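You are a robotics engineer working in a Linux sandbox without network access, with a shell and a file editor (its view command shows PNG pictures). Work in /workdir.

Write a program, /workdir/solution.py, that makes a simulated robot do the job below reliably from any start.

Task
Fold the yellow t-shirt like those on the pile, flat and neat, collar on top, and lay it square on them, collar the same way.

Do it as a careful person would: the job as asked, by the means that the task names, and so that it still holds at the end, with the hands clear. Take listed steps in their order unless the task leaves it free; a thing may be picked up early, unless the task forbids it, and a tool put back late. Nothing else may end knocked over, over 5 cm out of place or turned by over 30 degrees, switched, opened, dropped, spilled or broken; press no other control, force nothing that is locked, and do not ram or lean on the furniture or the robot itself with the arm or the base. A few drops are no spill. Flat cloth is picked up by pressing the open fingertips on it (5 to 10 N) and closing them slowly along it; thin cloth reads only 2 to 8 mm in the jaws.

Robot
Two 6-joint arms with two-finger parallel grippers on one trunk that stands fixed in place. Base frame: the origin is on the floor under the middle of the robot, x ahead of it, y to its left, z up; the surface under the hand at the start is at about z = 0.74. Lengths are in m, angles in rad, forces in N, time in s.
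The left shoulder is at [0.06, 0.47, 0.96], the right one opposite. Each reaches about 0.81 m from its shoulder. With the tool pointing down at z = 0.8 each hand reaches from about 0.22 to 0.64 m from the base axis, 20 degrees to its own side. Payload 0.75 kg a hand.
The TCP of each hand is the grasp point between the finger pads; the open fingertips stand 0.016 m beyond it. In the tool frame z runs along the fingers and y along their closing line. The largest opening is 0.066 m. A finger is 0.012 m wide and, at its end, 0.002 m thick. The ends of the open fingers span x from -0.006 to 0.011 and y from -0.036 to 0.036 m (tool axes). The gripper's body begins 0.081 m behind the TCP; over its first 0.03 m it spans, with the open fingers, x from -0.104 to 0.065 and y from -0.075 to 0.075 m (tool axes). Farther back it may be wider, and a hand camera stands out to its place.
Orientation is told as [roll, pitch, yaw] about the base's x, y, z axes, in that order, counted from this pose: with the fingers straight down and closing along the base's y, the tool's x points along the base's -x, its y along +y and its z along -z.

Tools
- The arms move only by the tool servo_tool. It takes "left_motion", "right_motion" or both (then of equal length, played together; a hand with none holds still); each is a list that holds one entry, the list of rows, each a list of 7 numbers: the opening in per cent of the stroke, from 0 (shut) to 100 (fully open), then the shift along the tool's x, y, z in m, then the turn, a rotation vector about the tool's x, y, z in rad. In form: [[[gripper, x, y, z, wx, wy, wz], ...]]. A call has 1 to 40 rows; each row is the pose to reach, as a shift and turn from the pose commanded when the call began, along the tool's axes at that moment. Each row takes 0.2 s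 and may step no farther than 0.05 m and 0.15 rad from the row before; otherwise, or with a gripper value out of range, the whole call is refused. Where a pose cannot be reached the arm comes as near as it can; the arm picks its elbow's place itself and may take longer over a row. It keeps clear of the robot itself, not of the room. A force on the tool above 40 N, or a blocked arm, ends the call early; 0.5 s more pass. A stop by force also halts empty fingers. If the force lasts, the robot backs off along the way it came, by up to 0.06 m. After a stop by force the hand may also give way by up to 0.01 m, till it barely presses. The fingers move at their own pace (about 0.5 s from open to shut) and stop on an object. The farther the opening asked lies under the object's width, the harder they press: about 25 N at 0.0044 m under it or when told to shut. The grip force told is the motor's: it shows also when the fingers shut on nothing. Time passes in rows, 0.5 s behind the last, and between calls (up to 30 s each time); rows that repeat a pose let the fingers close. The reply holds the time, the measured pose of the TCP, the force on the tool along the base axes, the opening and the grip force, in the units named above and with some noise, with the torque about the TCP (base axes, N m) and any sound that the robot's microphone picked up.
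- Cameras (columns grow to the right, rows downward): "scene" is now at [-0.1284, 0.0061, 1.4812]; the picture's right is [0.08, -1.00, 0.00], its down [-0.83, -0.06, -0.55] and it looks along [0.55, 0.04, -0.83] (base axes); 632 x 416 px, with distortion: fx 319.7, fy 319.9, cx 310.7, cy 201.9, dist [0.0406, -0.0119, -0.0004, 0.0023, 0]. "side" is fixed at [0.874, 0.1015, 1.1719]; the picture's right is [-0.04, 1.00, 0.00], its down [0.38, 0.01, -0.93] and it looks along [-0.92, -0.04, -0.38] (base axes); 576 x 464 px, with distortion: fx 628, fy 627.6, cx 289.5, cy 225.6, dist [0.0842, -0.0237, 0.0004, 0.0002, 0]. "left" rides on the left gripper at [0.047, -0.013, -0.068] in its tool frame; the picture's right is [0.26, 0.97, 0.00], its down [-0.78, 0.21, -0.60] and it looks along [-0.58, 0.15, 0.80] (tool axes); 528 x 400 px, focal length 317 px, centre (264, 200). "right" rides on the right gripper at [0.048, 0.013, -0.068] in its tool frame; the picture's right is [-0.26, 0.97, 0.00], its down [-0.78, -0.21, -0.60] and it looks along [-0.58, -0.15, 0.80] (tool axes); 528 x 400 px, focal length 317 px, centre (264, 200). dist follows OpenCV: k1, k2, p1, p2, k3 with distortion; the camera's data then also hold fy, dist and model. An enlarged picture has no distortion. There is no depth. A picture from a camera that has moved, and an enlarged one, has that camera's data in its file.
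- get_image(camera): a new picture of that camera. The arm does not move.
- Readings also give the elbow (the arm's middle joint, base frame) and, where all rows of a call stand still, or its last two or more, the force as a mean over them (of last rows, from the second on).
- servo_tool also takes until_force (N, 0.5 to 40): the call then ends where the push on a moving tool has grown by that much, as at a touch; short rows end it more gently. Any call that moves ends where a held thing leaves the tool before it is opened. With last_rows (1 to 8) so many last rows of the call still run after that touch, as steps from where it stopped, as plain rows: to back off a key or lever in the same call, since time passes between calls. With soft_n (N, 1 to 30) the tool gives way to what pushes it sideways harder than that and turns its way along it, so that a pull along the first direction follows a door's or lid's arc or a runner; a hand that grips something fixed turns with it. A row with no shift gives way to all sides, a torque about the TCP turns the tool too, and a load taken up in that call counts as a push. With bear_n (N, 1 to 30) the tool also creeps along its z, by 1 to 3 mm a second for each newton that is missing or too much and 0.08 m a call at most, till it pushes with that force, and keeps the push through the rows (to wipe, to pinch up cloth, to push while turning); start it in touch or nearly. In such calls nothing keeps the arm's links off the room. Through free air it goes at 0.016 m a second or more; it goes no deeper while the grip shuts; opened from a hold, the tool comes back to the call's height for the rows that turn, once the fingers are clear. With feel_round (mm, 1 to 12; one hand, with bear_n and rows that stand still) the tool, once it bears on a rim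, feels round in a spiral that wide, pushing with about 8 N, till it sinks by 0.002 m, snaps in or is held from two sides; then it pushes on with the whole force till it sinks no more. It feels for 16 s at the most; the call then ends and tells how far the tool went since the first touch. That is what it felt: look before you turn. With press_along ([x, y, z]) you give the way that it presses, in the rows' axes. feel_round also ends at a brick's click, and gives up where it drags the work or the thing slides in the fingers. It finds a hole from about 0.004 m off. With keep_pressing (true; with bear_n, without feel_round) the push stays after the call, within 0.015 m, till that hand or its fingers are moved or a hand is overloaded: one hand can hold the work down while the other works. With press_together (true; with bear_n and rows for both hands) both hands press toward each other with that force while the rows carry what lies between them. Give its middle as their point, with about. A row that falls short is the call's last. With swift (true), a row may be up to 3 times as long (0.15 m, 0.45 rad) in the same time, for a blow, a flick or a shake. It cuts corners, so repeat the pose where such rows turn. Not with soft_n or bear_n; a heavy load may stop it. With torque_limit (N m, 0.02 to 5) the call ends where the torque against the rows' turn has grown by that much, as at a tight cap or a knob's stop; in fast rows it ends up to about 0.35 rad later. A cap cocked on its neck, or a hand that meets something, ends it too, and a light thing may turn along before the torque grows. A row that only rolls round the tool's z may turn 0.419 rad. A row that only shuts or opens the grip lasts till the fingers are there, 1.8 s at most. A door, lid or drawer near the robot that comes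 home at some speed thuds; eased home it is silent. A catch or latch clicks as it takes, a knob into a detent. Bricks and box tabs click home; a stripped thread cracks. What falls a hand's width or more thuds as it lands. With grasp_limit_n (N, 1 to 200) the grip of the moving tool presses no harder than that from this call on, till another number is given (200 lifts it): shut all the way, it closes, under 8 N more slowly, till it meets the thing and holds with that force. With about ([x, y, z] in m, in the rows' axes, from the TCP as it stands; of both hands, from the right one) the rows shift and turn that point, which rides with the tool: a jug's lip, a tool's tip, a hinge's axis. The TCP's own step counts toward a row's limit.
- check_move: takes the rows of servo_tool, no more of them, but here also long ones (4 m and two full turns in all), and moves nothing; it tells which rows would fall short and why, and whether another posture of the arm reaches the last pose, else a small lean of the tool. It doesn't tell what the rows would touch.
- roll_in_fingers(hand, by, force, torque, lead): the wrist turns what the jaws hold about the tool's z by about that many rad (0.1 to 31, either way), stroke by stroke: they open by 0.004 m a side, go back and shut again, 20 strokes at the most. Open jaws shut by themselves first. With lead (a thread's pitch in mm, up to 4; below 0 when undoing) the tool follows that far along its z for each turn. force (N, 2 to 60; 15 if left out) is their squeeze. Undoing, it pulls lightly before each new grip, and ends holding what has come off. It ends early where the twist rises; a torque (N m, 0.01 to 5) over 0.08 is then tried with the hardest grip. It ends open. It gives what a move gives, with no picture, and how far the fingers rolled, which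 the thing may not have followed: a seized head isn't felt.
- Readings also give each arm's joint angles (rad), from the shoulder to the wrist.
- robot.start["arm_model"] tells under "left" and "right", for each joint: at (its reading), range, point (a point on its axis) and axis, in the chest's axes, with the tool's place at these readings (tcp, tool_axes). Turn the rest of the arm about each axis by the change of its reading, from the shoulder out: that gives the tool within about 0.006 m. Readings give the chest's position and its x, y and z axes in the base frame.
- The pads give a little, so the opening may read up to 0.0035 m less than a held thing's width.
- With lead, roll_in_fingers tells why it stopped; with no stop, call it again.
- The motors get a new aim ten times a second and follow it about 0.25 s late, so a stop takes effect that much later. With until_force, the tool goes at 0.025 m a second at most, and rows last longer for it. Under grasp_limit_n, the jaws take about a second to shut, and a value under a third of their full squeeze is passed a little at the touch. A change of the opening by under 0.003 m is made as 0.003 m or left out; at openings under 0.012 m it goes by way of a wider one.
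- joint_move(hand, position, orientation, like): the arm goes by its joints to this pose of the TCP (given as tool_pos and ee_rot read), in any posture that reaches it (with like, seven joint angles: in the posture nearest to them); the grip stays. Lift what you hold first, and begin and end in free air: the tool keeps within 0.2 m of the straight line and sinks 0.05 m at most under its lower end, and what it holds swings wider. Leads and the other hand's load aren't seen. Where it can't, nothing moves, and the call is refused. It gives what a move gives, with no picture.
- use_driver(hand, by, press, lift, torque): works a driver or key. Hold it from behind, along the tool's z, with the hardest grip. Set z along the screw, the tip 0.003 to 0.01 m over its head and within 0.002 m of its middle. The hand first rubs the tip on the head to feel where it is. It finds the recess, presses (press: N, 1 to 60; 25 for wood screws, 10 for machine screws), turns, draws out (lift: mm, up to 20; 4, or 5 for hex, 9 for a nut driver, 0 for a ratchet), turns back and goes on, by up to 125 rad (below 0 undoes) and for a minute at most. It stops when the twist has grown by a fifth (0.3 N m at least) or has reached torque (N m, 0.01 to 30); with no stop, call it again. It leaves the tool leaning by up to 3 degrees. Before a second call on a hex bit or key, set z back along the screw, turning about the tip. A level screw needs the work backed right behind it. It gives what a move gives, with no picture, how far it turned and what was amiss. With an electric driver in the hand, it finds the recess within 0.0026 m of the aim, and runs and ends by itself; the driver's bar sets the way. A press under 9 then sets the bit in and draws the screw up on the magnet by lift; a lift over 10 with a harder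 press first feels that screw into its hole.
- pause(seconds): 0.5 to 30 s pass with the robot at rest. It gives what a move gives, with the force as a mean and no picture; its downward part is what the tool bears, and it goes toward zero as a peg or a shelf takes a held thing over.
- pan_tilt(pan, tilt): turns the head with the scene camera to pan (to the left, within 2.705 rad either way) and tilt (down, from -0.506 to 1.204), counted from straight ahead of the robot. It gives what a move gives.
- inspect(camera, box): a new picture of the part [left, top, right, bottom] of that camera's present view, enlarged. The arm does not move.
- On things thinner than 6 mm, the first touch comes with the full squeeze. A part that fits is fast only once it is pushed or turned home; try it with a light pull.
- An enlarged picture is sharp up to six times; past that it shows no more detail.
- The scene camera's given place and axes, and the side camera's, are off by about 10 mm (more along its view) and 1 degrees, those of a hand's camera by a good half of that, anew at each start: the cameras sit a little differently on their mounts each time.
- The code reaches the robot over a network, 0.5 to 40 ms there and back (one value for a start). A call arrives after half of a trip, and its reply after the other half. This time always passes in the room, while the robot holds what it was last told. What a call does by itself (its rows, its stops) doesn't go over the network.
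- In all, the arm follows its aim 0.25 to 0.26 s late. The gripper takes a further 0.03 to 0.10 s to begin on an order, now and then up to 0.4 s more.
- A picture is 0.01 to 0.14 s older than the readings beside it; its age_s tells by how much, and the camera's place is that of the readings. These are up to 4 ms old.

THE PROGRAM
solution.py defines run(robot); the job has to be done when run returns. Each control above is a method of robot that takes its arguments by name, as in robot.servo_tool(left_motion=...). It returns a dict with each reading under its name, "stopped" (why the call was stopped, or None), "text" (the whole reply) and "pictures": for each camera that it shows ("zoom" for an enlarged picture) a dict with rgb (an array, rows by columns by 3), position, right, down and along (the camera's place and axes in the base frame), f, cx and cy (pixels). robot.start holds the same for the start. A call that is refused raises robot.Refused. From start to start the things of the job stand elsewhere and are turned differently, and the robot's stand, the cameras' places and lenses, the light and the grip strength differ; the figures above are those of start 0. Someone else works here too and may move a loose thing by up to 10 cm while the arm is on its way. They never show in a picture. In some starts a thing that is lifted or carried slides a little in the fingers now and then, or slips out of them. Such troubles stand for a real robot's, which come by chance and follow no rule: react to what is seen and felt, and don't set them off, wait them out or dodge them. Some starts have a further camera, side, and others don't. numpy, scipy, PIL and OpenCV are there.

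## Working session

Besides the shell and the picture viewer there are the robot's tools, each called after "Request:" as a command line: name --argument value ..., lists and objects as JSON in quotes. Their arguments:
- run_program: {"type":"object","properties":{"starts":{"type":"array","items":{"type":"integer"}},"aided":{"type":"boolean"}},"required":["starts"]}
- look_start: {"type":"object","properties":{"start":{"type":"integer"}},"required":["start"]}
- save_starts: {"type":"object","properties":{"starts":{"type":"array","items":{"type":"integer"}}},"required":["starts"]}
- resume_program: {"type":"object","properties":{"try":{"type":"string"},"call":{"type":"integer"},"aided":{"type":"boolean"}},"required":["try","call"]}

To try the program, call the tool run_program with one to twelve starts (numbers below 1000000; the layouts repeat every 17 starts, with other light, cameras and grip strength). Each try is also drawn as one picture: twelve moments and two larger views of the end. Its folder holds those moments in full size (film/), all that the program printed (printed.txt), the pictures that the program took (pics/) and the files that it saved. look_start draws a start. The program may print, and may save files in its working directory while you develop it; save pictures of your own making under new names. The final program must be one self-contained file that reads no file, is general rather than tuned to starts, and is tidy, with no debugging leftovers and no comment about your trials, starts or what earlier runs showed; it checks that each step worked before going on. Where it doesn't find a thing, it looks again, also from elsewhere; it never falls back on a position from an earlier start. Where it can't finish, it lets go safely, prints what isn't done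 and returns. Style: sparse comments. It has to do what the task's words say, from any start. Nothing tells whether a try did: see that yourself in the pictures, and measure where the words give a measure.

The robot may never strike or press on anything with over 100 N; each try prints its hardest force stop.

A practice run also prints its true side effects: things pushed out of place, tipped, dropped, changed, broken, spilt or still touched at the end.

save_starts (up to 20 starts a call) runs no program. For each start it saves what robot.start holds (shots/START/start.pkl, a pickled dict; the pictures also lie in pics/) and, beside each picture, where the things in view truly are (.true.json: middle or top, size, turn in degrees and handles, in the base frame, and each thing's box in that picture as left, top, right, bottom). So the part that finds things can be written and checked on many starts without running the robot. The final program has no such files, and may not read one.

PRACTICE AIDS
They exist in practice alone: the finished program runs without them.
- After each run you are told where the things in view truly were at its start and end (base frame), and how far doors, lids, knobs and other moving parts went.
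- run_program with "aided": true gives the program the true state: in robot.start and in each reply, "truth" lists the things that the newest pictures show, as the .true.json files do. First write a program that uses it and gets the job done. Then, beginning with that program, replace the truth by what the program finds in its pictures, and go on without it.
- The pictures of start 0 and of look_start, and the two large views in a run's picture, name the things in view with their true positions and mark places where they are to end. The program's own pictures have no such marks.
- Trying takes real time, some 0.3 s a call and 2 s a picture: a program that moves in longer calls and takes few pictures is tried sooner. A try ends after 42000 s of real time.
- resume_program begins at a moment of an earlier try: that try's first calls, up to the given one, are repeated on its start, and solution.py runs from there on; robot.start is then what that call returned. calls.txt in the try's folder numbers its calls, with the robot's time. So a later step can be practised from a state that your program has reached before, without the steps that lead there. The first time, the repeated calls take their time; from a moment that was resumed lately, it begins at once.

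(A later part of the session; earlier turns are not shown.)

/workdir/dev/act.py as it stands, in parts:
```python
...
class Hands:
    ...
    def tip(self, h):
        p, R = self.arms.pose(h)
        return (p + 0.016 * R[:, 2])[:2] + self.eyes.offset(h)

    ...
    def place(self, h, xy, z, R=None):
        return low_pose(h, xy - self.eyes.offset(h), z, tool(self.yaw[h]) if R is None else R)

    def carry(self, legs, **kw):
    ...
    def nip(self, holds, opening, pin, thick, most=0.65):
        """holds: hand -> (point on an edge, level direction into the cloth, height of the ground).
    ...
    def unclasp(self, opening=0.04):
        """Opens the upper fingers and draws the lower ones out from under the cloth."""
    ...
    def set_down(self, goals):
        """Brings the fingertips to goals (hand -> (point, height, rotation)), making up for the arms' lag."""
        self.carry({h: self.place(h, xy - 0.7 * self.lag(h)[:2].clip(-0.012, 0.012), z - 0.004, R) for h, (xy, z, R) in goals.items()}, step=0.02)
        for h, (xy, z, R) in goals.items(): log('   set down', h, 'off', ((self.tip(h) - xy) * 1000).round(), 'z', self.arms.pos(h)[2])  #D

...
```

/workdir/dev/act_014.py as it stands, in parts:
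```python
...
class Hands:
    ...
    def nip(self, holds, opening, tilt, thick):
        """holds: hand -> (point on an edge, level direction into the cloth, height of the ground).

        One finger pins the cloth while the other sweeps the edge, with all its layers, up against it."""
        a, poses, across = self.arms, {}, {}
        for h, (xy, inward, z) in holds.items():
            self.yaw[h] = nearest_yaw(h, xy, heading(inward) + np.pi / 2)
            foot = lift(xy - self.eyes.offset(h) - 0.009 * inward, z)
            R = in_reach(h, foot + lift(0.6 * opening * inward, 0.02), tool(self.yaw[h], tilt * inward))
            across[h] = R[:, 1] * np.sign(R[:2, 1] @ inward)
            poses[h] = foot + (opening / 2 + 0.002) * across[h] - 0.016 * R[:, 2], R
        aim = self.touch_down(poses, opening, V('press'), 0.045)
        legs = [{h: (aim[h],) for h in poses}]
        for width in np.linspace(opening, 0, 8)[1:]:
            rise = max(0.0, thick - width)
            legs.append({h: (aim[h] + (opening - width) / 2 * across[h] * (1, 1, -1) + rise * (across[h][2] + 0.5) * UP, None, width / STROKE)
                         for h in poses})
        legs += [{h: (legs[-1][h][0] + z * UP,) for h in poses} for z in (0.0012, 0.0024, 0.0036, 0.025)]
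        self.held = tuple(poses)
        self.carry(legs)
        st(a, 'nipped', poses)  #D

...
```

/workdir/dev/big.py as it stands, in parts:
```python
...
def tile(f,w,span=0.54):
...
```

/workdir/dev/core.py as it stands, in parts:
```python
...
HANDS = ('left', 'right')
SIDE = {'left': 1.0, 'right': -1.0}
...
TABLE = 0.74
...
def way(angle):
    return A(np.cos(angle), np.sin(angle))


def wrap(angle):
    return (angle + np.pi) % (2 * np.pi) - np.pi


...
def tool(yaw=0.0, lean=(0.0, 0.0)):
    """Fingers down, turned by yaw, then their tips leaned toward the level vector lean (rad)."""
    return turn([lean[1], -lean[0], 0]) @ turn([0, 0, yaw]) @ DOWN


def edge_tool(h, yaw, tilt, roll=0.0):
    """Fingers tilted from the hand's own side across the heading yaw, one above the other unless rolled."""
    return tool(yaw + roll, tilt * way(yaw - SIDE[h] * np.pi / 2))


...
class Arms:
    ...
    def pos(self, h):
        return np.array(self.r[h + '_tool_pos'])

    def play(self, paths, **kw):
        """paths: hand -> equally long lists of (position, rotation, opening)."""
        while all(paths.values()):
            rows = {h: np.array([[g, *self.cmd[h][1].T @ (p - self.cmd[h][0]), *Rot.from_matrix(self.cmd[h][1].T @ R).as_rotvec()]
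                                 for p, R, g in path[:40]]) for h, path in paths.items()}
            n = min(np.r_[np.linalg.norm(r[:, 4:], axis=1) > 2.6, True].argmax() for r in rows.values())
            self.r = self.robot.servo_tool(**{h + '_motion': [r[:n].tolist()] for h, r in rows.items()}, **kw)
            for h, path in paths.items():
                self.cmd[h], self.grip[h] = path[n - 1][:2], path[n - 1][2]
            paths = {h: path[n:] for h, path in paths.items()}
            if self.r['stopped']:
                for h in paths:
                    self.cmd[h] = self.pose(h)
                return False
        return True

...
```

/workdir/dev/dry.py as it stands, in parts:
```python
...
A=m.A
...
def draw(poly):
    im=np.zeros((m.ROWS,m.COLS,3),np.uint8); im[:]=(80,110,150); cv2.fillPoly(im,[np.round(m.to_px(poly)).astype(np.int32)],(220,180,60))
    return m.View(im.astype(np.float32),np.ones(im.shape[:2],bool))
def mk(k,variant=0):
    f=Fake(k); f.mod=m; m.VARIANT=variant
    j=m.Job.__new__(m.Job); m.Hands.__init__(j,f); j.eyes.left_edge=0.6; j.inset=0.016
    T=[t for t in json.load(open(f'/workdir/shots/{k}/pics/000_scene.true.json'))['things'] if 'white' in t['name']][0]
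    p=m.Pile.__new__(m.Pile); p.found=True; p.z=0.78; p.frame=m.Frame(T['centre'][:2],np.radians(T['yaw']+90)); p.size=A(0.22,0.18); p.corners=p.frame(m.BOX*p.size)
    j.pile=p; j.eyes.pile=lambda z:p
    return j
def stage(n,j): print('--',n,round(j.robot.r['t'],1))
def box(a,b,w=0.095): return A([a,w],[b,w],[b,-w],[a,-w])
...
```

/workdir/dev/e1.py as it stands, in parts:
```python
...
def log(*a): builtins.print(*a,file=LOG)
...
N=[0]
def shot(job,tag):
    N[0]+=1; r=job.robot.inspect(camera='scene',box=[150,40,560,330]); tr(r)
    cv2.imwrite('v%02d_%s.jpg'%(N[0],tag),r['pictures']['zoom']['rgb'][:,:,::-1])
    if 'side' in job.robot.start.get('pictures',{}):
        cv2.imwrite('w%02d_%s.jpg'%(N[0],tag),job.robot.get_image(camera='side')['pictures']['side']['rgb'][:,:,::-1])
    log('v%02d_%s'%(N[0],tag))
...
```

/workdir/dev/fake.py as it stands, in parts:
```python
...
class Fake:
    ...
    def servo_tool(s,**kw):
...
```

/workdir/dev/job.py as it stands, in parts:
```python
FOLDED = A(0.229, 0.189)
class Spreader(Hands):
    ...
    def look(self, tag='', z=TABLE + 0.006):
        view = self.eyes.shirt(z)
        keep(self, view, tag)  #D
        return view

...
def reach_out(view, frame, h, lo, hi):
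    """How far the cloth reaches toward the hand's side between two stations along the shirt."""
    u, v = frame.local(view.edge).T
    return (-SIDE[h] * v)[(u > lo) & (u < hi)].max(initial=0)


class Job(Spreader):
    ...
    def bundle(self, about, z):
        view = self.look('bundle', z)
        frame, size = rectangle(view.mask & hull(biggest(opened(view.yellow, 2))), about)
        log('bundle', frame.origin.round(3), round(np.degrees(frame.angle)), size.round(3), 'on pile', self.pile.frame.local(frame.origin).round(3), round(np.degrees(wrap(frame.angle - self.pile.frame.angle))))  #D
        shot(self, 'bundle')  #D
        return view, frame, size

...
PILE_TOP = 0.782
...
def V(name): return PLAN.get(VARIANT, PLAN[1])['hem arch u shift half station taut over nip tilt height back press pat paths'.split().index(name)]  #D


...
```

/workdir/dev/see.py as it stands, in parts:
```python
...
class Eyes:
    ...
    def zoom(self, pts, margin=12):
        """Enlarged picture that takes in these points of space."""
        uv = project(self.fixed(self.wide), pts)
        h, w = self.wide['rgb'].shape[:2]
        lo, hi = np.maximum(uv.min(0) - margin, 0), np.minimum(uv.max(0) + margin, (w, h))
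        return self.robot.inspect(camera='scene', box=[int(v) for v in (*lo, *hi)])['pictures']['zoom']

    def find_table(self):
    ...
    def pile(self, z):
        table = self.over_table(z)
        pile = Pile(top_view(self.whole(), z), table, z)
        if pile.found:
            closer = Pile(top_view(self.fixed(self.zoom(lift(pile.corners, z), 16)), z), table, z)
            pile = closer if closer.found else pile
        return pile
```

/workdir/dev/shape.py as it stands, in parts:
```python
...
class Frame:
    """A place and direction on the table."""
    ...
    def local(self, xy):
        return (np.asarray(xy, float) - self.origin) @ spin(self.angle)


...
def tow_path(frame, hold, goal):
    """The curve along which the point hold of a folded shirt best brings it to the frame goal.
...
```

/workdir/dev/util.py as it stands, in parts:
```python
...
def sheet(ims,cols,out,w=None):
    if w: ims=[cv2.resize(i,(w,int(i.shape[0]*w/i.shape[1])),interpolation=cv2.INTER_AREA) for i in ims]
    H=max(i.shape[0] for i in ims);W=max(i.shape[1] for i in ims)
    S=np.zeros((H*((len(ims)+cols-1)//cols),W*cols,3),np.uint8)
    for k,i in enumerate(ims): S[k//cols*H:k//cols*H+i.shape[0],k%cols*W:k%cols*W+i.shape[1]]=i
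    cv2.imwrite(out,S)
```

```bash
cd /workdir/dev; for f in job_007.py job_011.py job_012.py; do echo "=== $f"; awk '/def fold_half/{p=1} p&&/^    def /&&!/fold_half/{p=0} p' $f | cut -c1-190 | head -34; done; grep -h -A2 '^nipped' /workdir/runs/014_start*/log.txt | grep -E '^ +[lr] ' | awk '{printf "%s:%s ", $1, $(NF-1)}'
```

```text
=== job_007.py
    def fold_half(self, frame):
        view = self.look('strip')
        local = frame.local(view.edge)
        crease = local[:, 0].max() - FOLDED[0]
        holds, goals = {}, {}
        for h in HANDS:
            want = frame(A(HEM[0], SIDE[h] * FOLDED[1] / 2))
            want[0] = max(want[0], 0.262)
            xy = view.hold_across(want, INWARD[h] + frame.angle, 0.017)
            u, v = frame.local(xy)
            holds[h] = xy, INWARD[h] + frame.angle
            goals[h] = frame(A(2 * crease - u - 0.02, np.clip(v, -0.082, 0.082)))
        log('half', holds, goals)  #D
        self.pinch(holds, opening=0.034, rise=0.02, least_lean=0.4)
        self.turn_over(goals, {h: 0.1 for h in HANDS}, 0.02, {h: 0.4 * way(INWARD[h]) for h in HANDS})

=== job_011.py
    def fold_half(self, view, frame):
        """Takes the strip by its shoulders and lays them on the hem."""
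        u, v = frame.local(view.edge).T
        station = min(np.median(u[(abs(abs(v) - 0.075) < 0.01) & (u > -0.1)]) - 0.024, frame.local(A(0.288, frame.origin[1]))[0])
        near = abs(u - station) < 0.01
        edges = {h: frame(A(station, -SIDE[h] * (-SIDE[h] * v[near]).max())) for h in HANDS}
        yaw = wrap(frame.angle + np.pi)
        log('half', station, edges)  #D
        rolling = VARIANT % 4 != 2
        if rolling:
            self.clasp({h: (edges[h], yaw, TABLE) for h in HANDS}, 0.05)

            def grip(h, t):
                return edge_tool(h, yaw + 0.15 * SIDE[h] * t, TILT + 0.1 * t + 0.4 * np.sin(np.pi * t), 2.75 * SIDE[h] * t)
        else:
            for h in HANDS:
                self.pinch({h: (view.hold(h, frame(A(0.03, -SIDE[h] * 0.12)), 0.011, 0.0, 0.015), 0.0)}, opening=0.03, rise=0.015)
                self.carry({h: self.place(h, self.tip(h), TABLE + 0.03, edge_tool(h, yaw, 0.65))}, swift=True)

            def grip(h, t):
                return edge_tool(h, yaw, 0.65)
        starts = {h: self.tip(h) for h in HANDS}
        back = -way(frame.angle)
        self.carry([{**{h: self.place(h, starts[h] + x * back, TABLE + z, grip(h, t)) for h in HANDS}, 'spin': 0.25}
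                    for x, z, t in ((0.01, 0.07, 0.1), (0.02, 0.13, 0.25), (0.02, 0.18, 0.42))], step=0.04, swift=True)
        shot(self, 'raised')  #D
        view = self.look('raised')
        u, v = frame.local(view.edge).T
        end = np.percentile(u[(abs(v) < 0.06) & (u < u.min() + 0.04)], 30)
        rim = v[u < end + 0.05]
        goal = frame(A(end - 0.004 + (0.024 if rolling else 0.0), (rim.min() + rim.max()) / 2))
        mid = (starts['left'] + starts['right']) / 2
        log('hem end', end, 'goal', goal, 'from', mid)  #D
        self.carry([{**{h: self.place(h, starts[h] + x * (goal - mid), TABLE + z, grip(h, t)) for h in HANDS}, 'spin': 0.25}
=== job_012.py
    def fold_half(self, view, frame):
        """Takes the strip by its shoulders and lays them on the hem."""
        u, v = frame.local(view.edge).T
        back, yaw = -way(frame.angle), wrap(frame.angle + np.pi)
        rolling = V('half') > 0
        if rolling:
            station = min(np.median(u[(abs(abs(v) - 0.08) < 0.008) & (u > -0.1)]) - 0.028, frame.local(A(0.275, frame.origin[1]))[0])
            inward = {h: way(yaw - SIDE[h] * np.pi / 2) for h in HANDS}
            edges = {h: frame(A(station, -SIDE[h] * reach_out(view, frame, h, station - 0.01, station + 0.01))) for h in HANDS}
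            tilt, thick = NIPS[V('half') - 1]
            for h in HANDS if tilt < 0.5 else ():
                self.nip({h: (edges[h], inward[h], TABLE)}, 0.036, tilt, thick * 0.6)
                self.carry({h: self.place(h, self.tip(h) - 0.012 * inward[h], TABLE + 0.025, edge_tool(h, yaw, 0.9))}, swift=True)
            if tilt >= 0.5:
                self.nip({h: (edges[h], inward[h], TABLE) for h in HANDS}, 0.042, tilt, thick * 0.6)
            self.held = HANDS
            starts = {h: edges[h] + 0.016 * inward[h] for h in HANDS}
            margin = 0.013 - station

            def grip(h, t):
                return edge_tool(h, yaw + 0.15 * SIDE[h] * t, 0.9 + 0.1 * t + V('arc') * 0.3 * np.sin(np.pi * t), 2.75 * SIDE[h] * t)
        else:
            holds = {}
            for h in HANDS:
                side = -SIDE[h] * (reach_out(view, frame, h, -0.05, -0.02) - 0.02)
                holds[h] = frame(A(u[abs(v - side) < 0.006].max() - 0.016, side)), yaw - SIDE[h] * np.pi / 2
            self.pinch(holds, view.centre, opening=0.036, rise=0.01, lean=0.55)
            starts = {h: self.tip(h) for h in HANDS}
            margin = 0.013 - np.mean([frame.local(p)[0] for p in starts.values()]) + 0.018

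            def grip(h, t):
                return tool(self.yaw[h], 0.55 * way(self.yaw[h]))
        rise, fall = ((((0.02, 0.055, 0.1), (0.08, 0.09, 0.35), (0.17, 0.1, 0.6)), ((0.75, 0.085, 0.85), (0.97, 0.055, 1.0))),
                      (((0.02, 0.07, 0.1), (0.05, 0.13, 0.25), (0.11, 0.18, 0.45)), ((0.55, 0.175, 0.62), (0.75, 0.14, 0.78), (0.9, 0.1, 0.9), (0.98, 0.06, 1.0))))[V('arc')]
l:0.0036 r:0.0027 r:0.002 l:0.004 r:0.0032 r:0.0035 l:0.0041 r:0.0038 r:0.0041 l:0.0018 r:0.0047 r:0.0083 l:0.0042 r:0.0036 r:0.0022 l:0.0038 r:0.0046 r:0.006 l:0.0043 r:0.0043 r:0.0043 l:0.0026 r:0.003 r:0.0079 l:0.0032 r:0.004 r:0.002 l:0.0041 r:0.0031 r:0.0041 l:0.003 r:0.0043 r:0.0075 l:0.0022 r:0.0043 r:0.0034 
```

```bash
cd /workdir/dev; grep -A16 '^PLAN' job_012.py | cut -c1-200; grep -n '^NIPS' job_012.py; ls /workdir/runs/012_start5/ | grep -v json | tr '\n' ' '; python3 - <<'E'
import glob,re,sys
sys.path.insert(0,'/workdir/dev')
from util import *
import big
ims=[]
for d in sorted(glob.glob('/workdir/runs/012_start*'),key=lambda d:int(d.split('start')[1])):
    s=sorted(glob.glob(d+'/v*sides_raw.png'))[-1:]; r=sorted(glob.glob(d+'/v*raised.jpg'))[:1]; b=sorted(glob.glob(d+'/v*bundle_raw.png'))[:1]
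    row=[big.tile(f,190) for f in s+r+b]; ims+=row+[np.zeros((190,190,3),np.uint8)]*(3-len(row))
sheet(ims,9,'/workdir/dev/s.png')
E
```

```text
PLAN = {  #D
    #    hem  sleeve half arc nip tow      height nudge
    0: (0.047, 1, 0, 0, 0, 'edge', 0.07, 1),
    2: (0.047, 1, 2, 1, 1, 'corner', 0.03, 0),
    3: (0.047, 0, 1, 0, 0, 'edge', 0.07, 1),
    4: (0.047, 1, 0, 1, 0, 'corner', 0.06, 1),
    5: (0.035, 1, 2, 0, 1, 'edge', 0.02, 0),
    6: (0.035, 0, 0, 0, 1, 'edge', 0.04, 1),
    7: (0.035, 1, 1, 1, 0, 'hang', 0.0, 0),
    9: (0.047, 0, 2, 1, 0, 'corner', 0.02, 1),
    10: (0.047, 1, 1, 0, 1, 'edge', 0.02, 0),
    11: (0.035, 0, 0, 1, 1, 'edge', 0.09, 0),
    13: (0.047, 1, 2, 0, 1, 'hang', 0.0, 1),
    16: (0.047, 1, 0, 0, 0, 'edge', 0.03, 0)}
def V(name): return PLAN.get(VARIANT, PLAN[0])['hem sleeve half arc nip tow height nudge'.split().index(name)]  #D


394:NIPS = (0.3, 0.008), (0.65, 0.024)
calls.txt film film.png log.txt pics printed.txt solution.py v01_state_raw.png v02_drawn_raw.png v03_state_raw.png v04_state_raw.png v05_laid_raw.png v06_sides_raw.png v07_flap_raw.png v08_sides_raw.png v09_flap_raw.png v10_sides_raw.png v11_failed_raw.png 
```

View /workdir/dev/s.png

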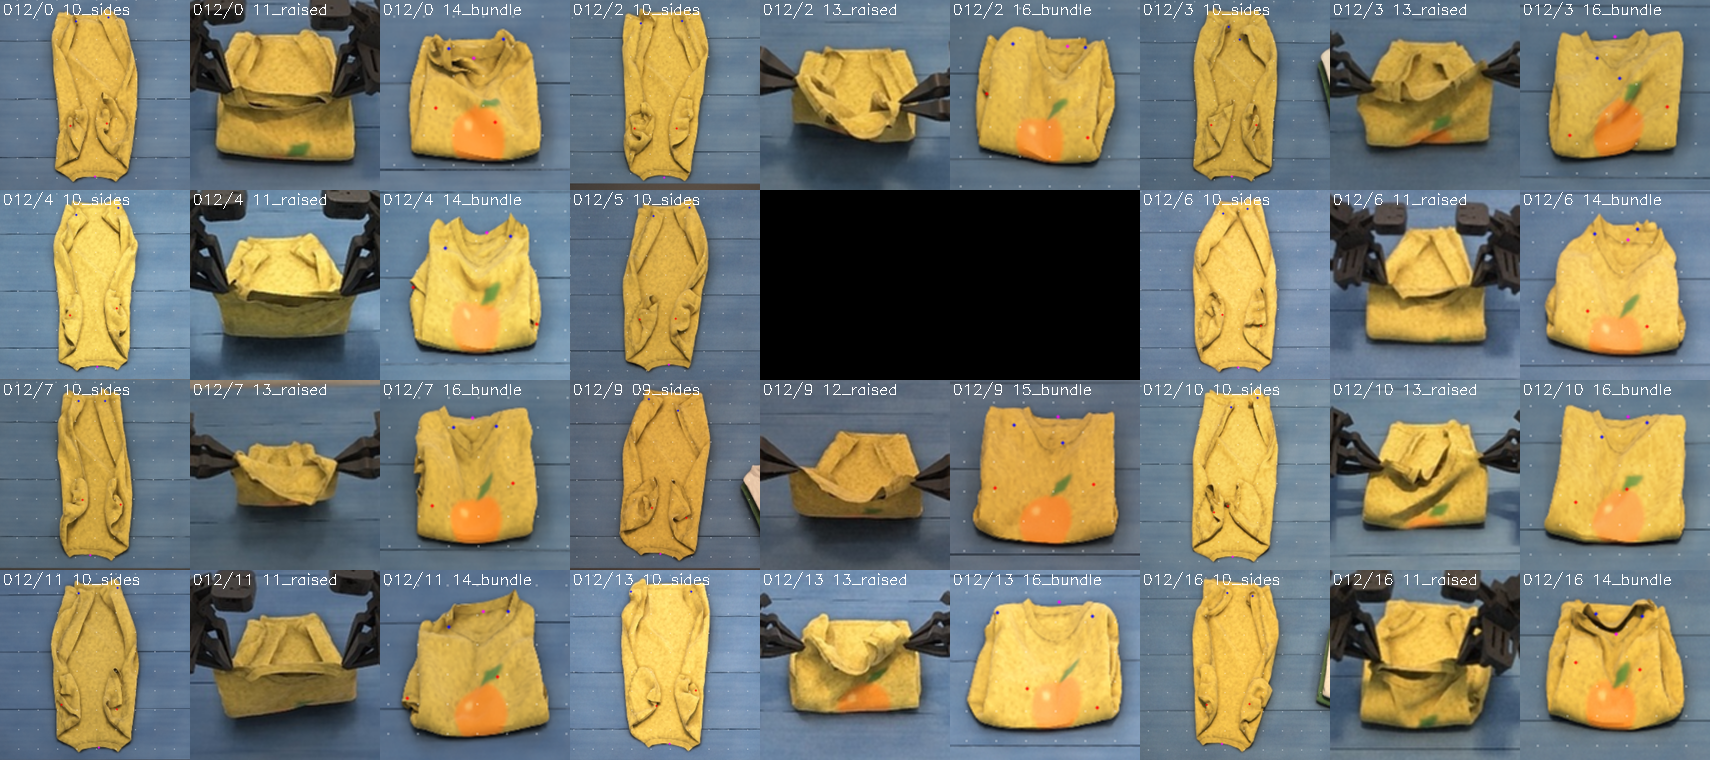

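```bash
cd /workdir/dev; for k in 3 7 10 2 9 13; do echo "== $k"; grep -A2 -E '^nipped' /workdir/runs/012_start$k/log.txt | grep -E '^ +[lr] ' | cut -c1-110; grep -E '^(bundle|hem end)' /workdir/runs/012_start$k/log.txt | cut -c1-140; done; awk '/def nip/{p=1} p&&/^    def /&&!/def nip/{p=0} p' act_012.py | cut -c1-180;  awk '/def fold_half/{p=1} p&&/^    def /&&!/fold_half/{p=0} p' job_012.py | cut -c1-190 | tail -n +35
```

```text
== 3
     l [0.2952, 0.0835, 0.7752] err [ 2  5 -9] rerr 0.02 F [2.9, -2.9, -4.2] w 0.0032 29.2
     r [0.2867, -0.0757, 0.7726] err [-1 -4 -8] rerr 0.02 F [0.6, -0.8, -4.9] w 0.0032 29.2
     r [0.5264, -0.0844, 0.7604] err [ -3  -4 -19] rerr 0.03 F [3.4, 1.7, -4.3] w 0.0076 19.9
     r [0.3922, -0.2761, 0.8103] err [-5  1 -6] rerr 0.01 F [-0.5, 0.4, -4.4] w 0.0065 15.8
hem end -0.419 [ 0.672 -0.004] goal [ 0.638 -0.011] from [0.296 0.004] margin 0.056 span 0.165
bundle [ 0.582 -0.016] 2 [0.211 0.227] on pile [0.183 0.265] -13
bundle [ 0.496 -0.329] 9 [0.205 0.246] on pile [ 0.023 -0.017] -5
bundle [ 0.488 -0.327] 11 [0.216 0.246] on pile [ 0.015 -0.013] -3
bundle [ 0.477 -0.324] 21 [0.224 0.246] on pile [ 0.006 -0.008] 7
== 7
     l [0.3201, 0.0749, 0.7757] err [-1  4 -9] rerr 0.02 F [1.5, -0.9, -5.5] w 0.0044 33.2
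     r [0.3243, -0.073, 0.7745] err [ -1  -3 -10] rerr 0.02 F [1.1, 1.5, -4.5] w 0.0041 7.2
     r [0.4907, -0.0021, 0.7663] err [ -4  -1 -17] rerr 0.03 F [10.6, 13.3, -4.3] w 0.0036 33.4
hem end -0.421 [0.668 0.003] goal [0.599 0.004] from [0.325 0.   ] margin 0.091 span 0.148
bundle [0.569 0.006] 3 [0.225 0.203] on pile [-0.022  0.503] 27
bundle [ 0.419 -0.482] 2 [0.231 0.219] on pile [ 0.035 -0.004] 25
== 10
     l [0.2978, 0.1058, 0.7792] err [ 0  6 -9] rerr 0.02 F [0.9, -0.7, -4.9] w 0.0033 33.1
     r [0.2864, -0.0619, 0.778] err [ 0 -3 -8] rerr 0.01 F [-0.2, 1.0, -4.6] w 0.004 10.4
     r [0.5464, -0.0852, 0.7831] err [ -4  -1 -18] rerr 0.03 F [1.6, 0.8, -4.2] w 0.0061 27.7
hem end -0.424 [ 0.676 -0.01 ] goal [ 0.643 -0.003] from [0.295 0.019] margin 0.055 span 0.169
bundle [ 0.579 -0.001] -6 [0.227 0.229] on pile [0.124 0.35 ] -14
bundle [ 0.507 -0.352] 8 [0.221 0.259] on pile [0.008 0.011] 0
bundle [ 0.505 -0.354] 5 [0.225 0.254] on pile [0.006 0.008] -2
bundle [ 0.505 -0.355] 5 [0.225 0.253] on pile [0.005 0.008] -3
== 2
     l [0.3127, 0.107, 0.7919] err [ 0 -1 -5] rerr 0.01 F [3.3, -2.7, -4.6] w 0.0031 23.8
     r [0.2996, -0.052, 0.7951] err [ 1 -2 -6] rerr 0.01 F [3.2, 4.8, -3.9] w 0.004 2.9
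     r [0.4593, -0.066, 0.7953] err [ -2  -4 -15] rerr 0.03 F [-0.2, 0.2, -4.5] w 0.0081 3.7
hem end -0.422 [ 0.664 -0.001] goal [0.611 0.009] from [0.305 0.028] margin 0.075 span 0.147
bundle [0.552 0.007] -6 [0.218 0.232] on pile [0.246 0.293] -27
bundle [ 0.358 -0.363] 27 [0.215 0.202] on pile [-0.069  0.017] 6
== 9
     l [0.2993, 0.1323, 0.7909] err [ 1  3 -8] rerr 0.03 F [-0.1, -0.2, -3.7] w 0.0018 27.4
     r [0.2823, -0.0477, 0.7904] err [ 1 -2 -6] rerr 0.01 F [3.3, 4.2, -4.3] w 0.0034 26.9
     r [0.4895, -0.0643, 0.7685] err [ -2  -4 -15] rerr 0.02 F [2.3, 1.5, -4.1] w 0.006 18.7
hem end -0.425 [0.678 0.   ] goal [0.648 0.001] from [0.294 0.037] margin 0.052 span 0.172
bundle [0.575 0.009] -4 [0.226 0.239] on pile [0.295 0.202] -27
bundle [ 0.378 -0.287] 28 [0.214 0.275] on pile [-0.004  0.009] 5
bundle [ 0.378 -0.289] 26 [0.215 0.274] on pile [-0.004  0.007] 2
bundle [ 0.377 -0.288] 27 [0.213 0.274] on pile [-0.005  0.009] 4
== 13
     l [0.3236, 0.0952, 0.793] err [ 1  4 -9] rerr 0.03 F [1.8, -0.9, -4.6] w 0.0022 33.0
     r [0.3247, -0.0676, 0.7827] err [ 1  1 -4] rerr 0.01 F [4.1, 4.4, -4.6] w 0.0029 33.0
     r [0.4938, 0.0202, 0.7973] err [ -3   0 -15] rerr 0.02 F [6.4, 11.9, -3.5] w 0.0035 33.5
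     r [0.4724, -0.3192, 0.8277] err [ -3   3 -11] rerr 0.02 F [1.7, 0.3, -3.9] w 0.0035 22.8
hem end -0.428 [0.676 0.001] goal [0.609 0.006] from [0.324 0.014] margin 0.089 span 0.16
bundle [0.575 0.015] -3 [0.216 0.255] on pile [-0.076  0.392] 20
bundle [ 0.537 -0.412] -2 [0.228 0.209] on pile [ 0.052 -0.018] 21
bundle [ 0.522 -0.403] 0 [0.204 0.222] on pile [ 0.034 -0.015] 22
bundle [ 0.529 -0.39 ] -4 [0.213 0.225] on pile [0.036 0.   ] 19
    def nip(self, holds, opening, tilt, thick):
        """holds: hand -> (point on an edge, level direction into the cloth, height of the ground).

        One finger pins the cloth while the other sweeps the edge, with all its layers, up against it."""
        a, poses, across = self.arms, {}, {}
        for h, (xy, inward, z) in holds.items():
            self.yaw[h] = nearest_yaw(h, xy, heading(inward) + np.pi / 2)
            foot = lift(xy - self.eyes.offset(h) - 0.009 * inward, z)
            R = in_reach(h, foot + lift(0.6 * opening * inward, 0.02), tool(self.yaw[h], tilt * inward))
            across[h] = R[:, 1] * np.sign(R[:2, 1] @ inward)
            poses[h] = foot + (opening / 2 + 0.002) * across[h] - 0.016 * R[:, 2], R
        aim = self.touch_down(poses, opening, 8.5, 0.045)
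        legs = [{h: (aim[h],) for h in poses}]
        for width in np.linspace(opening, 0, 7)[1:]:
            rise = max(0.0, thick - width)
            legs.append({h: (aim[h] + (opening - width) / 2 * across[h] * (1, 1, -1) + rise * (across[h][2] + 0.5) * UP, None, width / STROKE)
                         for h in poses})
        legs += [{h: (legs[-1][h][0] + z * UP,) for h in poses} for z in (0.0015, 0.003, 0.03)]
        self.held = tuple(poses)
        self.carry(legs)
        st(a, 'nipped', poses)  #D
        for h in poses: hand_shot(self, h, 'nip')  #D

        self.carry([{**{h: self.place(h, starts[h] + x * back, TABLE + z, grip(h, t)) for h in HANDS}, 'spin': 0.25} for x, z, t in rise], step=0.04, swift=True)
        shot(self, 'raised')  #D
        view = self.look('raised')
        u, v = frame.local(view.edge).T
        end = np.percentile(u[(abs(v) < 0.05) & (u < u.min() + 0.04)], 50)
        rim = v[u < end + 0.05]
        goal = frame(A(end - 0.022 + margin, (rim.min() + rim.max()) / 4))
        mid = (starts['left'] + starts['right']) / 2
        log('hem end', round(end, 3), frame(A(end, 0)).round(3), 'goal', goal.round(3), 'from', mid.round(3), 'margin', round(margin, 3), 'span', np.linalg.norm(starts['left'] - starts['righ
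        self.carry([{**{h: self.place(h, starts[h] + x * (goal - mid), TABLE + z, grip(h, t)) for h in HANDS}, 'spin': 0.25} for x, z, t in fall], step=0.035, swift=True)
        self.set_down({h: (starts[h] + goal - mid, TABLE + 0.026, grip(h, 1.0)) for h in HANDS})
        st(self.arms, 'landed')  #D
        shot(self, 'landed')  #D
        if rolling:
            self.unclasp(0.036)
        else:
            self.let_go(50, {h: 0.015 * back for h in HANDS})
```

```bash
cd /workdir/dev; python3 - <<'E'
s=open('core.py').read()
s=s.replace('''            self.r = self.robot.servo_tool(''','''            began = self.r['t']
            self.r = self.robot.servo_tool(''')
s=s.replace('''            if self.r['stopped']:
''','''            if self.r['t'] - began < 0.2 * n + 0.45 and not self.r['stopped']: log('SHORT', n, self.r['t'] - began, self.r['text'], [k for k in self.r])  #D
            if self.r['stopped']:
''')
open('core.py','w').write(s)
s=open('act_014.py').read().replace("V('press')","8.5")
open('act.py','w').write(s)
E
cat > planb.py <<'E'


def edge_poses(job, xy, z, yaw, span, tilt, roll, skew):
    return {h: job.place(h, xy + SIDE[h] * span / 2 * way(yaw + np.pi / 2), z, edge_tool(h, yaw + skew * SIDE[h], tilt, roll * SIDE[h])) for h in HANDS}


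def side_edges(view, frame, station):
    return {h: frame(A(station, -SIDE[h] * reach_out(view, frame, h, station - 0.01, station + 0.01))) for h in HANDS}


def close(job, tag, hands=HANDS):
    N[0] += 1
    mid = np.mean([job.arms.pos(h) for h in hands], 0)
    cam = job.eyes.zoom([mid + A(0.12, 0.2, 0.03), mid + A(-0.16, -0.18, -0.06)], 4)
    cv2.imwrite('z%02d_%s.jpg' % (N[0], tag), cam['rgb'][:, :, ::-1])


def fold_half(self, view, frame, nip=(0.04, 0.42, 0.008), high=0.1, over=0.03, taut=-0.012, down=0.055):
    u, v = frame.local(view.edge).T
    back, yaw = -way(frame.angle), wrap(frame.angle + np.pi)
    collar = u[abs(v) < 0.075].max()
    station = min(collar - down, frame.local(A(0.275, frame.origin[1]))[0])
    edges = side_edges(view, frame, station)
    self.nip({h: (edges[h], way(yaw - SIDE[h] * np.pi / 2), TABLE) for h in HANDS}, *nip)
    close(self, 'nipped')
    mid, span = (edges['left'] + edges['right']) / 2, np.linalg.norm(edges['left'] - edges['right']) + taut
    def leg(xy, z, t, less=0.0):
        return {**edge_poses(self, xy, TABLE + z, yaw, span - less, 0.9 + 0.1 * t, 2.75 * t, 0.15 * t), 'spin': 0.25}
    self.carry([leg(mid + x * back, z, t, less) for x, z, t, less in ((0.02, 0.055, 0.12, 0.012), (0.08, 0.9 * high, 0.4, 0), (0.17, high, 0.65, 0))], step=0.04, swift=True)
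    close(self, 'raised')
    u, v = frame.local(self.look('raised').edge).T
    end = np.median(u[(abs(v) < 0.05) & (u < u.min() + 0.04)])
    rim = v[u < end + 0.05]
    goal = frame(A(end - over + collar - station, (rim.min() + rim.max()) / 4))
    log('hem end', round(end, 3), 'goal', goal.round(3), 'from', mid.round(3), 'span', round(span, 3))
    self.carry([leg(mid + x * (goal - mid), z, t) for x, z, t in ((0.75, 0.85 * high, 0.87), (0.97, 0.055, 1.0))] + [{**leg(goal, 0.026, 1.0), 'step': 0.025}], step=0.035, swift=True)
    self.look('landed', TABLE + 0.02)
    close(self, 'landed')
    self.unclasp(0.036)


def staging(pile):
    """How far from the robot the folded shirt best lies to be drawn onto the pile."""
    return min(np.arange(0.36, 0.62, 0.02), key=lambda x: tow_path(Frame(A(x, 0), 0), A(-0.01, 0.015 - FOLDED[1] / 2), pile.frame)[0])


def draw_near(self, view, frame, size, x):
    u, v = frame.local(view.edge).T
    inward = way(frame.angle)
    self.nip({'right': (frame(A(u[abs(v) < 0.01].min(), 0)), inward, TABLE)}, 0.048, 0.5, 0.014)
    start, R = self.tip('right'), tool(self.yaw['right'], 0.6 * inward)
    self.carry({'right': self.place('right', start - 0.05 * inward, TABLE + 0.08, R)}, step=0.03)
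    close(self, 'foldup', ('right',))
    self.carry([{'right': self.place('right', start - d * inward, TABLE + z, R)} for d, z in ((0.11, 0.03), (frame.origin[0] - x, 0.022))], step=0.03)
    close(self, 'near', ('right',))
    self.unclasp(0.04)


def tow(self, view, frame, size, goal, height=0.036, tilt=0.9, station=-0.01, nip=(0.056, 0.45, 0.014)):
    edge = A(station, -reach_out(view, frame, 'left', station - 0.008, station + 0.008))
    self.nip({'right': (frame(edge), way(frame.angle + np.pi / 2), TABLE)}, *nip)
    hold = edge + A(0, 0.015)
    cost, frames = tow_path(frame, hold, goal)
    log('tow', hold.round(3), 'cost', round(cost, 2), 'to', round(np.degrees(frames[-1].angle)), 'want', round(np.degrees(goal.angle)), 'tip', frame.local(self.tip('right')).round(3))
    yaw = self.yaw['right'] - frame.angle
    def pose(f, z):
        return f(hold), z, tool(yaw + f.angle, tilt * way(f.angle + np.pi / 2))
    legs = []
    for f in frames[2::2]:
        gone, left = np.linalg.norm(f(hold) - frame(hold)), np.linalg.norm(f(hold) - goal(hold))
        top = PILE_TOP + 0.036 + (height - 0.036) * np.clip(left / 0.1 - 0.3, 0, 1)
        legs.append({'right': self.place('right', *pose(f, min(top, TABLE + 0.035 + 0.8 * gone)))})
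    for part in legs[:3], legs[3:5], legs[5:7]:
        self.carry(list(part), step=0.03)
        close(self, 'towing', ('right',))
    self.carry(legs[7:], step=0.025)
    self.set_down({'right': pose(frames[-1], PILE_TOP + 0.028)})
    close(self, 'there', ('right',))
    self.unclasp()


def resumed(robot, fix):
    job = Job.__new__(Job)
    job.robot, job.arms, job.yaw, job.held = robot, Arms(robot), {h: 0.0 for h in HANDS}, ()
    job.eyes = Eyes(robot)
    job.eyes.fix = np.array(fix)
    job.eyes.find_table()
    job.pile = job.eyes.pile(0.775)
    return job


FIX43 = [-0.00734, -0.0043, 0.0181, 0.001137, -0.009238, 0.004275, 0.000508, -0.00204, -0.00011, 0.002544]
E
cat > r1.py <<'E'


def run(robot):
    job = resumed(robot, FIX43)
    frame = Frame((0.265, 0.002), np.radians(-178.8))
    try:
        fold_half(job, job.look('sides'), frame)
        draw_near(job, *job.bundle(0.0, TABLE + 0.017), staging(job.pile))
        tow(job, *job.bundle(0.0, TABLE + 0.017), job.pile.frame, 0.06)
        job.bundle(job.pile.frame.angle, PILE_TOP + 0.016)
    except Setback as why:
        log('FAILED', why)
        shot(job, 'failed')
E
./mk.sh core.py e1.py see.py shape.py act.py job.py planb.py r1.py
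cat > /tmp/d2.py <<'E'
import sys; sys.path.insert(0,'/workdir/dev')
from dry import *
m.close=lambda *a:None
m.log=lambda *a: print('      ',*a) if a[0] in ('tow','collar','hem end') else None
for k in map(int,sys.argv[1:]):
    j=mk(k); print('=====',k)
    fr=m.Frame((0.265,0.002),np.pi); v=draw(fr(box(0.013,-0.41,0.088))); j.eyes.shirt=lambda z=0:v
    m.fold_half(j,v,fr); stage('half',j)
    x=m.staging(j.pile); print(x)
    v=draw(m.Frame((0.58,0),0)(m.BOX*m.FOLDED)); m.draw_near(j,*j.bundle(0,0.75),x); stage('near',j)
    v=draw(m.Frame((x,0),0)(m.BOX*m.FOLDED)); m.tow(j,*j.bundle(0,0.75),j.pile.frame,0.06); stage('tow',j)
E
python3 /tmp/d2.py 9 2>&1 | cut -c1-150 | head -20
```

```text
built
===== 9
       hem end -0.411 goal [0.651 0.002] from [0.307 0.002] span 0.164
-- half 16.3
0.36
-- near 29.0
       tow [-0.01 -0.08] cost 0.08 to 24 want 25 tip [-0.01  -0.051]
-- tow 45.0
```

```bash
cd /workdir/dev; ls; wc -l core.py e1.py see.py shape.py act.py job.py planb.py r1.py; cat mk.sh
```

```text
act.py
act_007.py
act_011.py
act_012.py
act_013.py
act_014.py
act_old.py
big.py
cal_test.py
core.py
corners.py
dry.py
e1.py
fake.py
ik.py
job.py
job_007.py
job_011.py
job_012.py
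job_013.py
job_014.py
jp.py
land.py
m0.png
m1.png
mk.sh
mont.py
mt.py
piles.py
planb.py
pr.py
pt.py
r1.py
r2.py
refit.py
s.png
s1.png
see.py
seq.py
shape.py
sheet.py
sol_007.py
sol_011.py
sol_012.py
sol_014.py
tm.py
tt.py
util.py
x.py
x_old.py
zp.py
zz.py
  194 core.py
   47 e1.py
  204 see.py
  132 shape.py
  206 act.py
  374 job.py
   92 planb.py
   13 r1.py
 1262 total
#!/bin/bash
# usage: mk.sh file...   (concatenated into solution.py)
cd /workdir/dev; cat "$@" > ../solution.py; python3 -m py_compile ../solution.py && echo built
```

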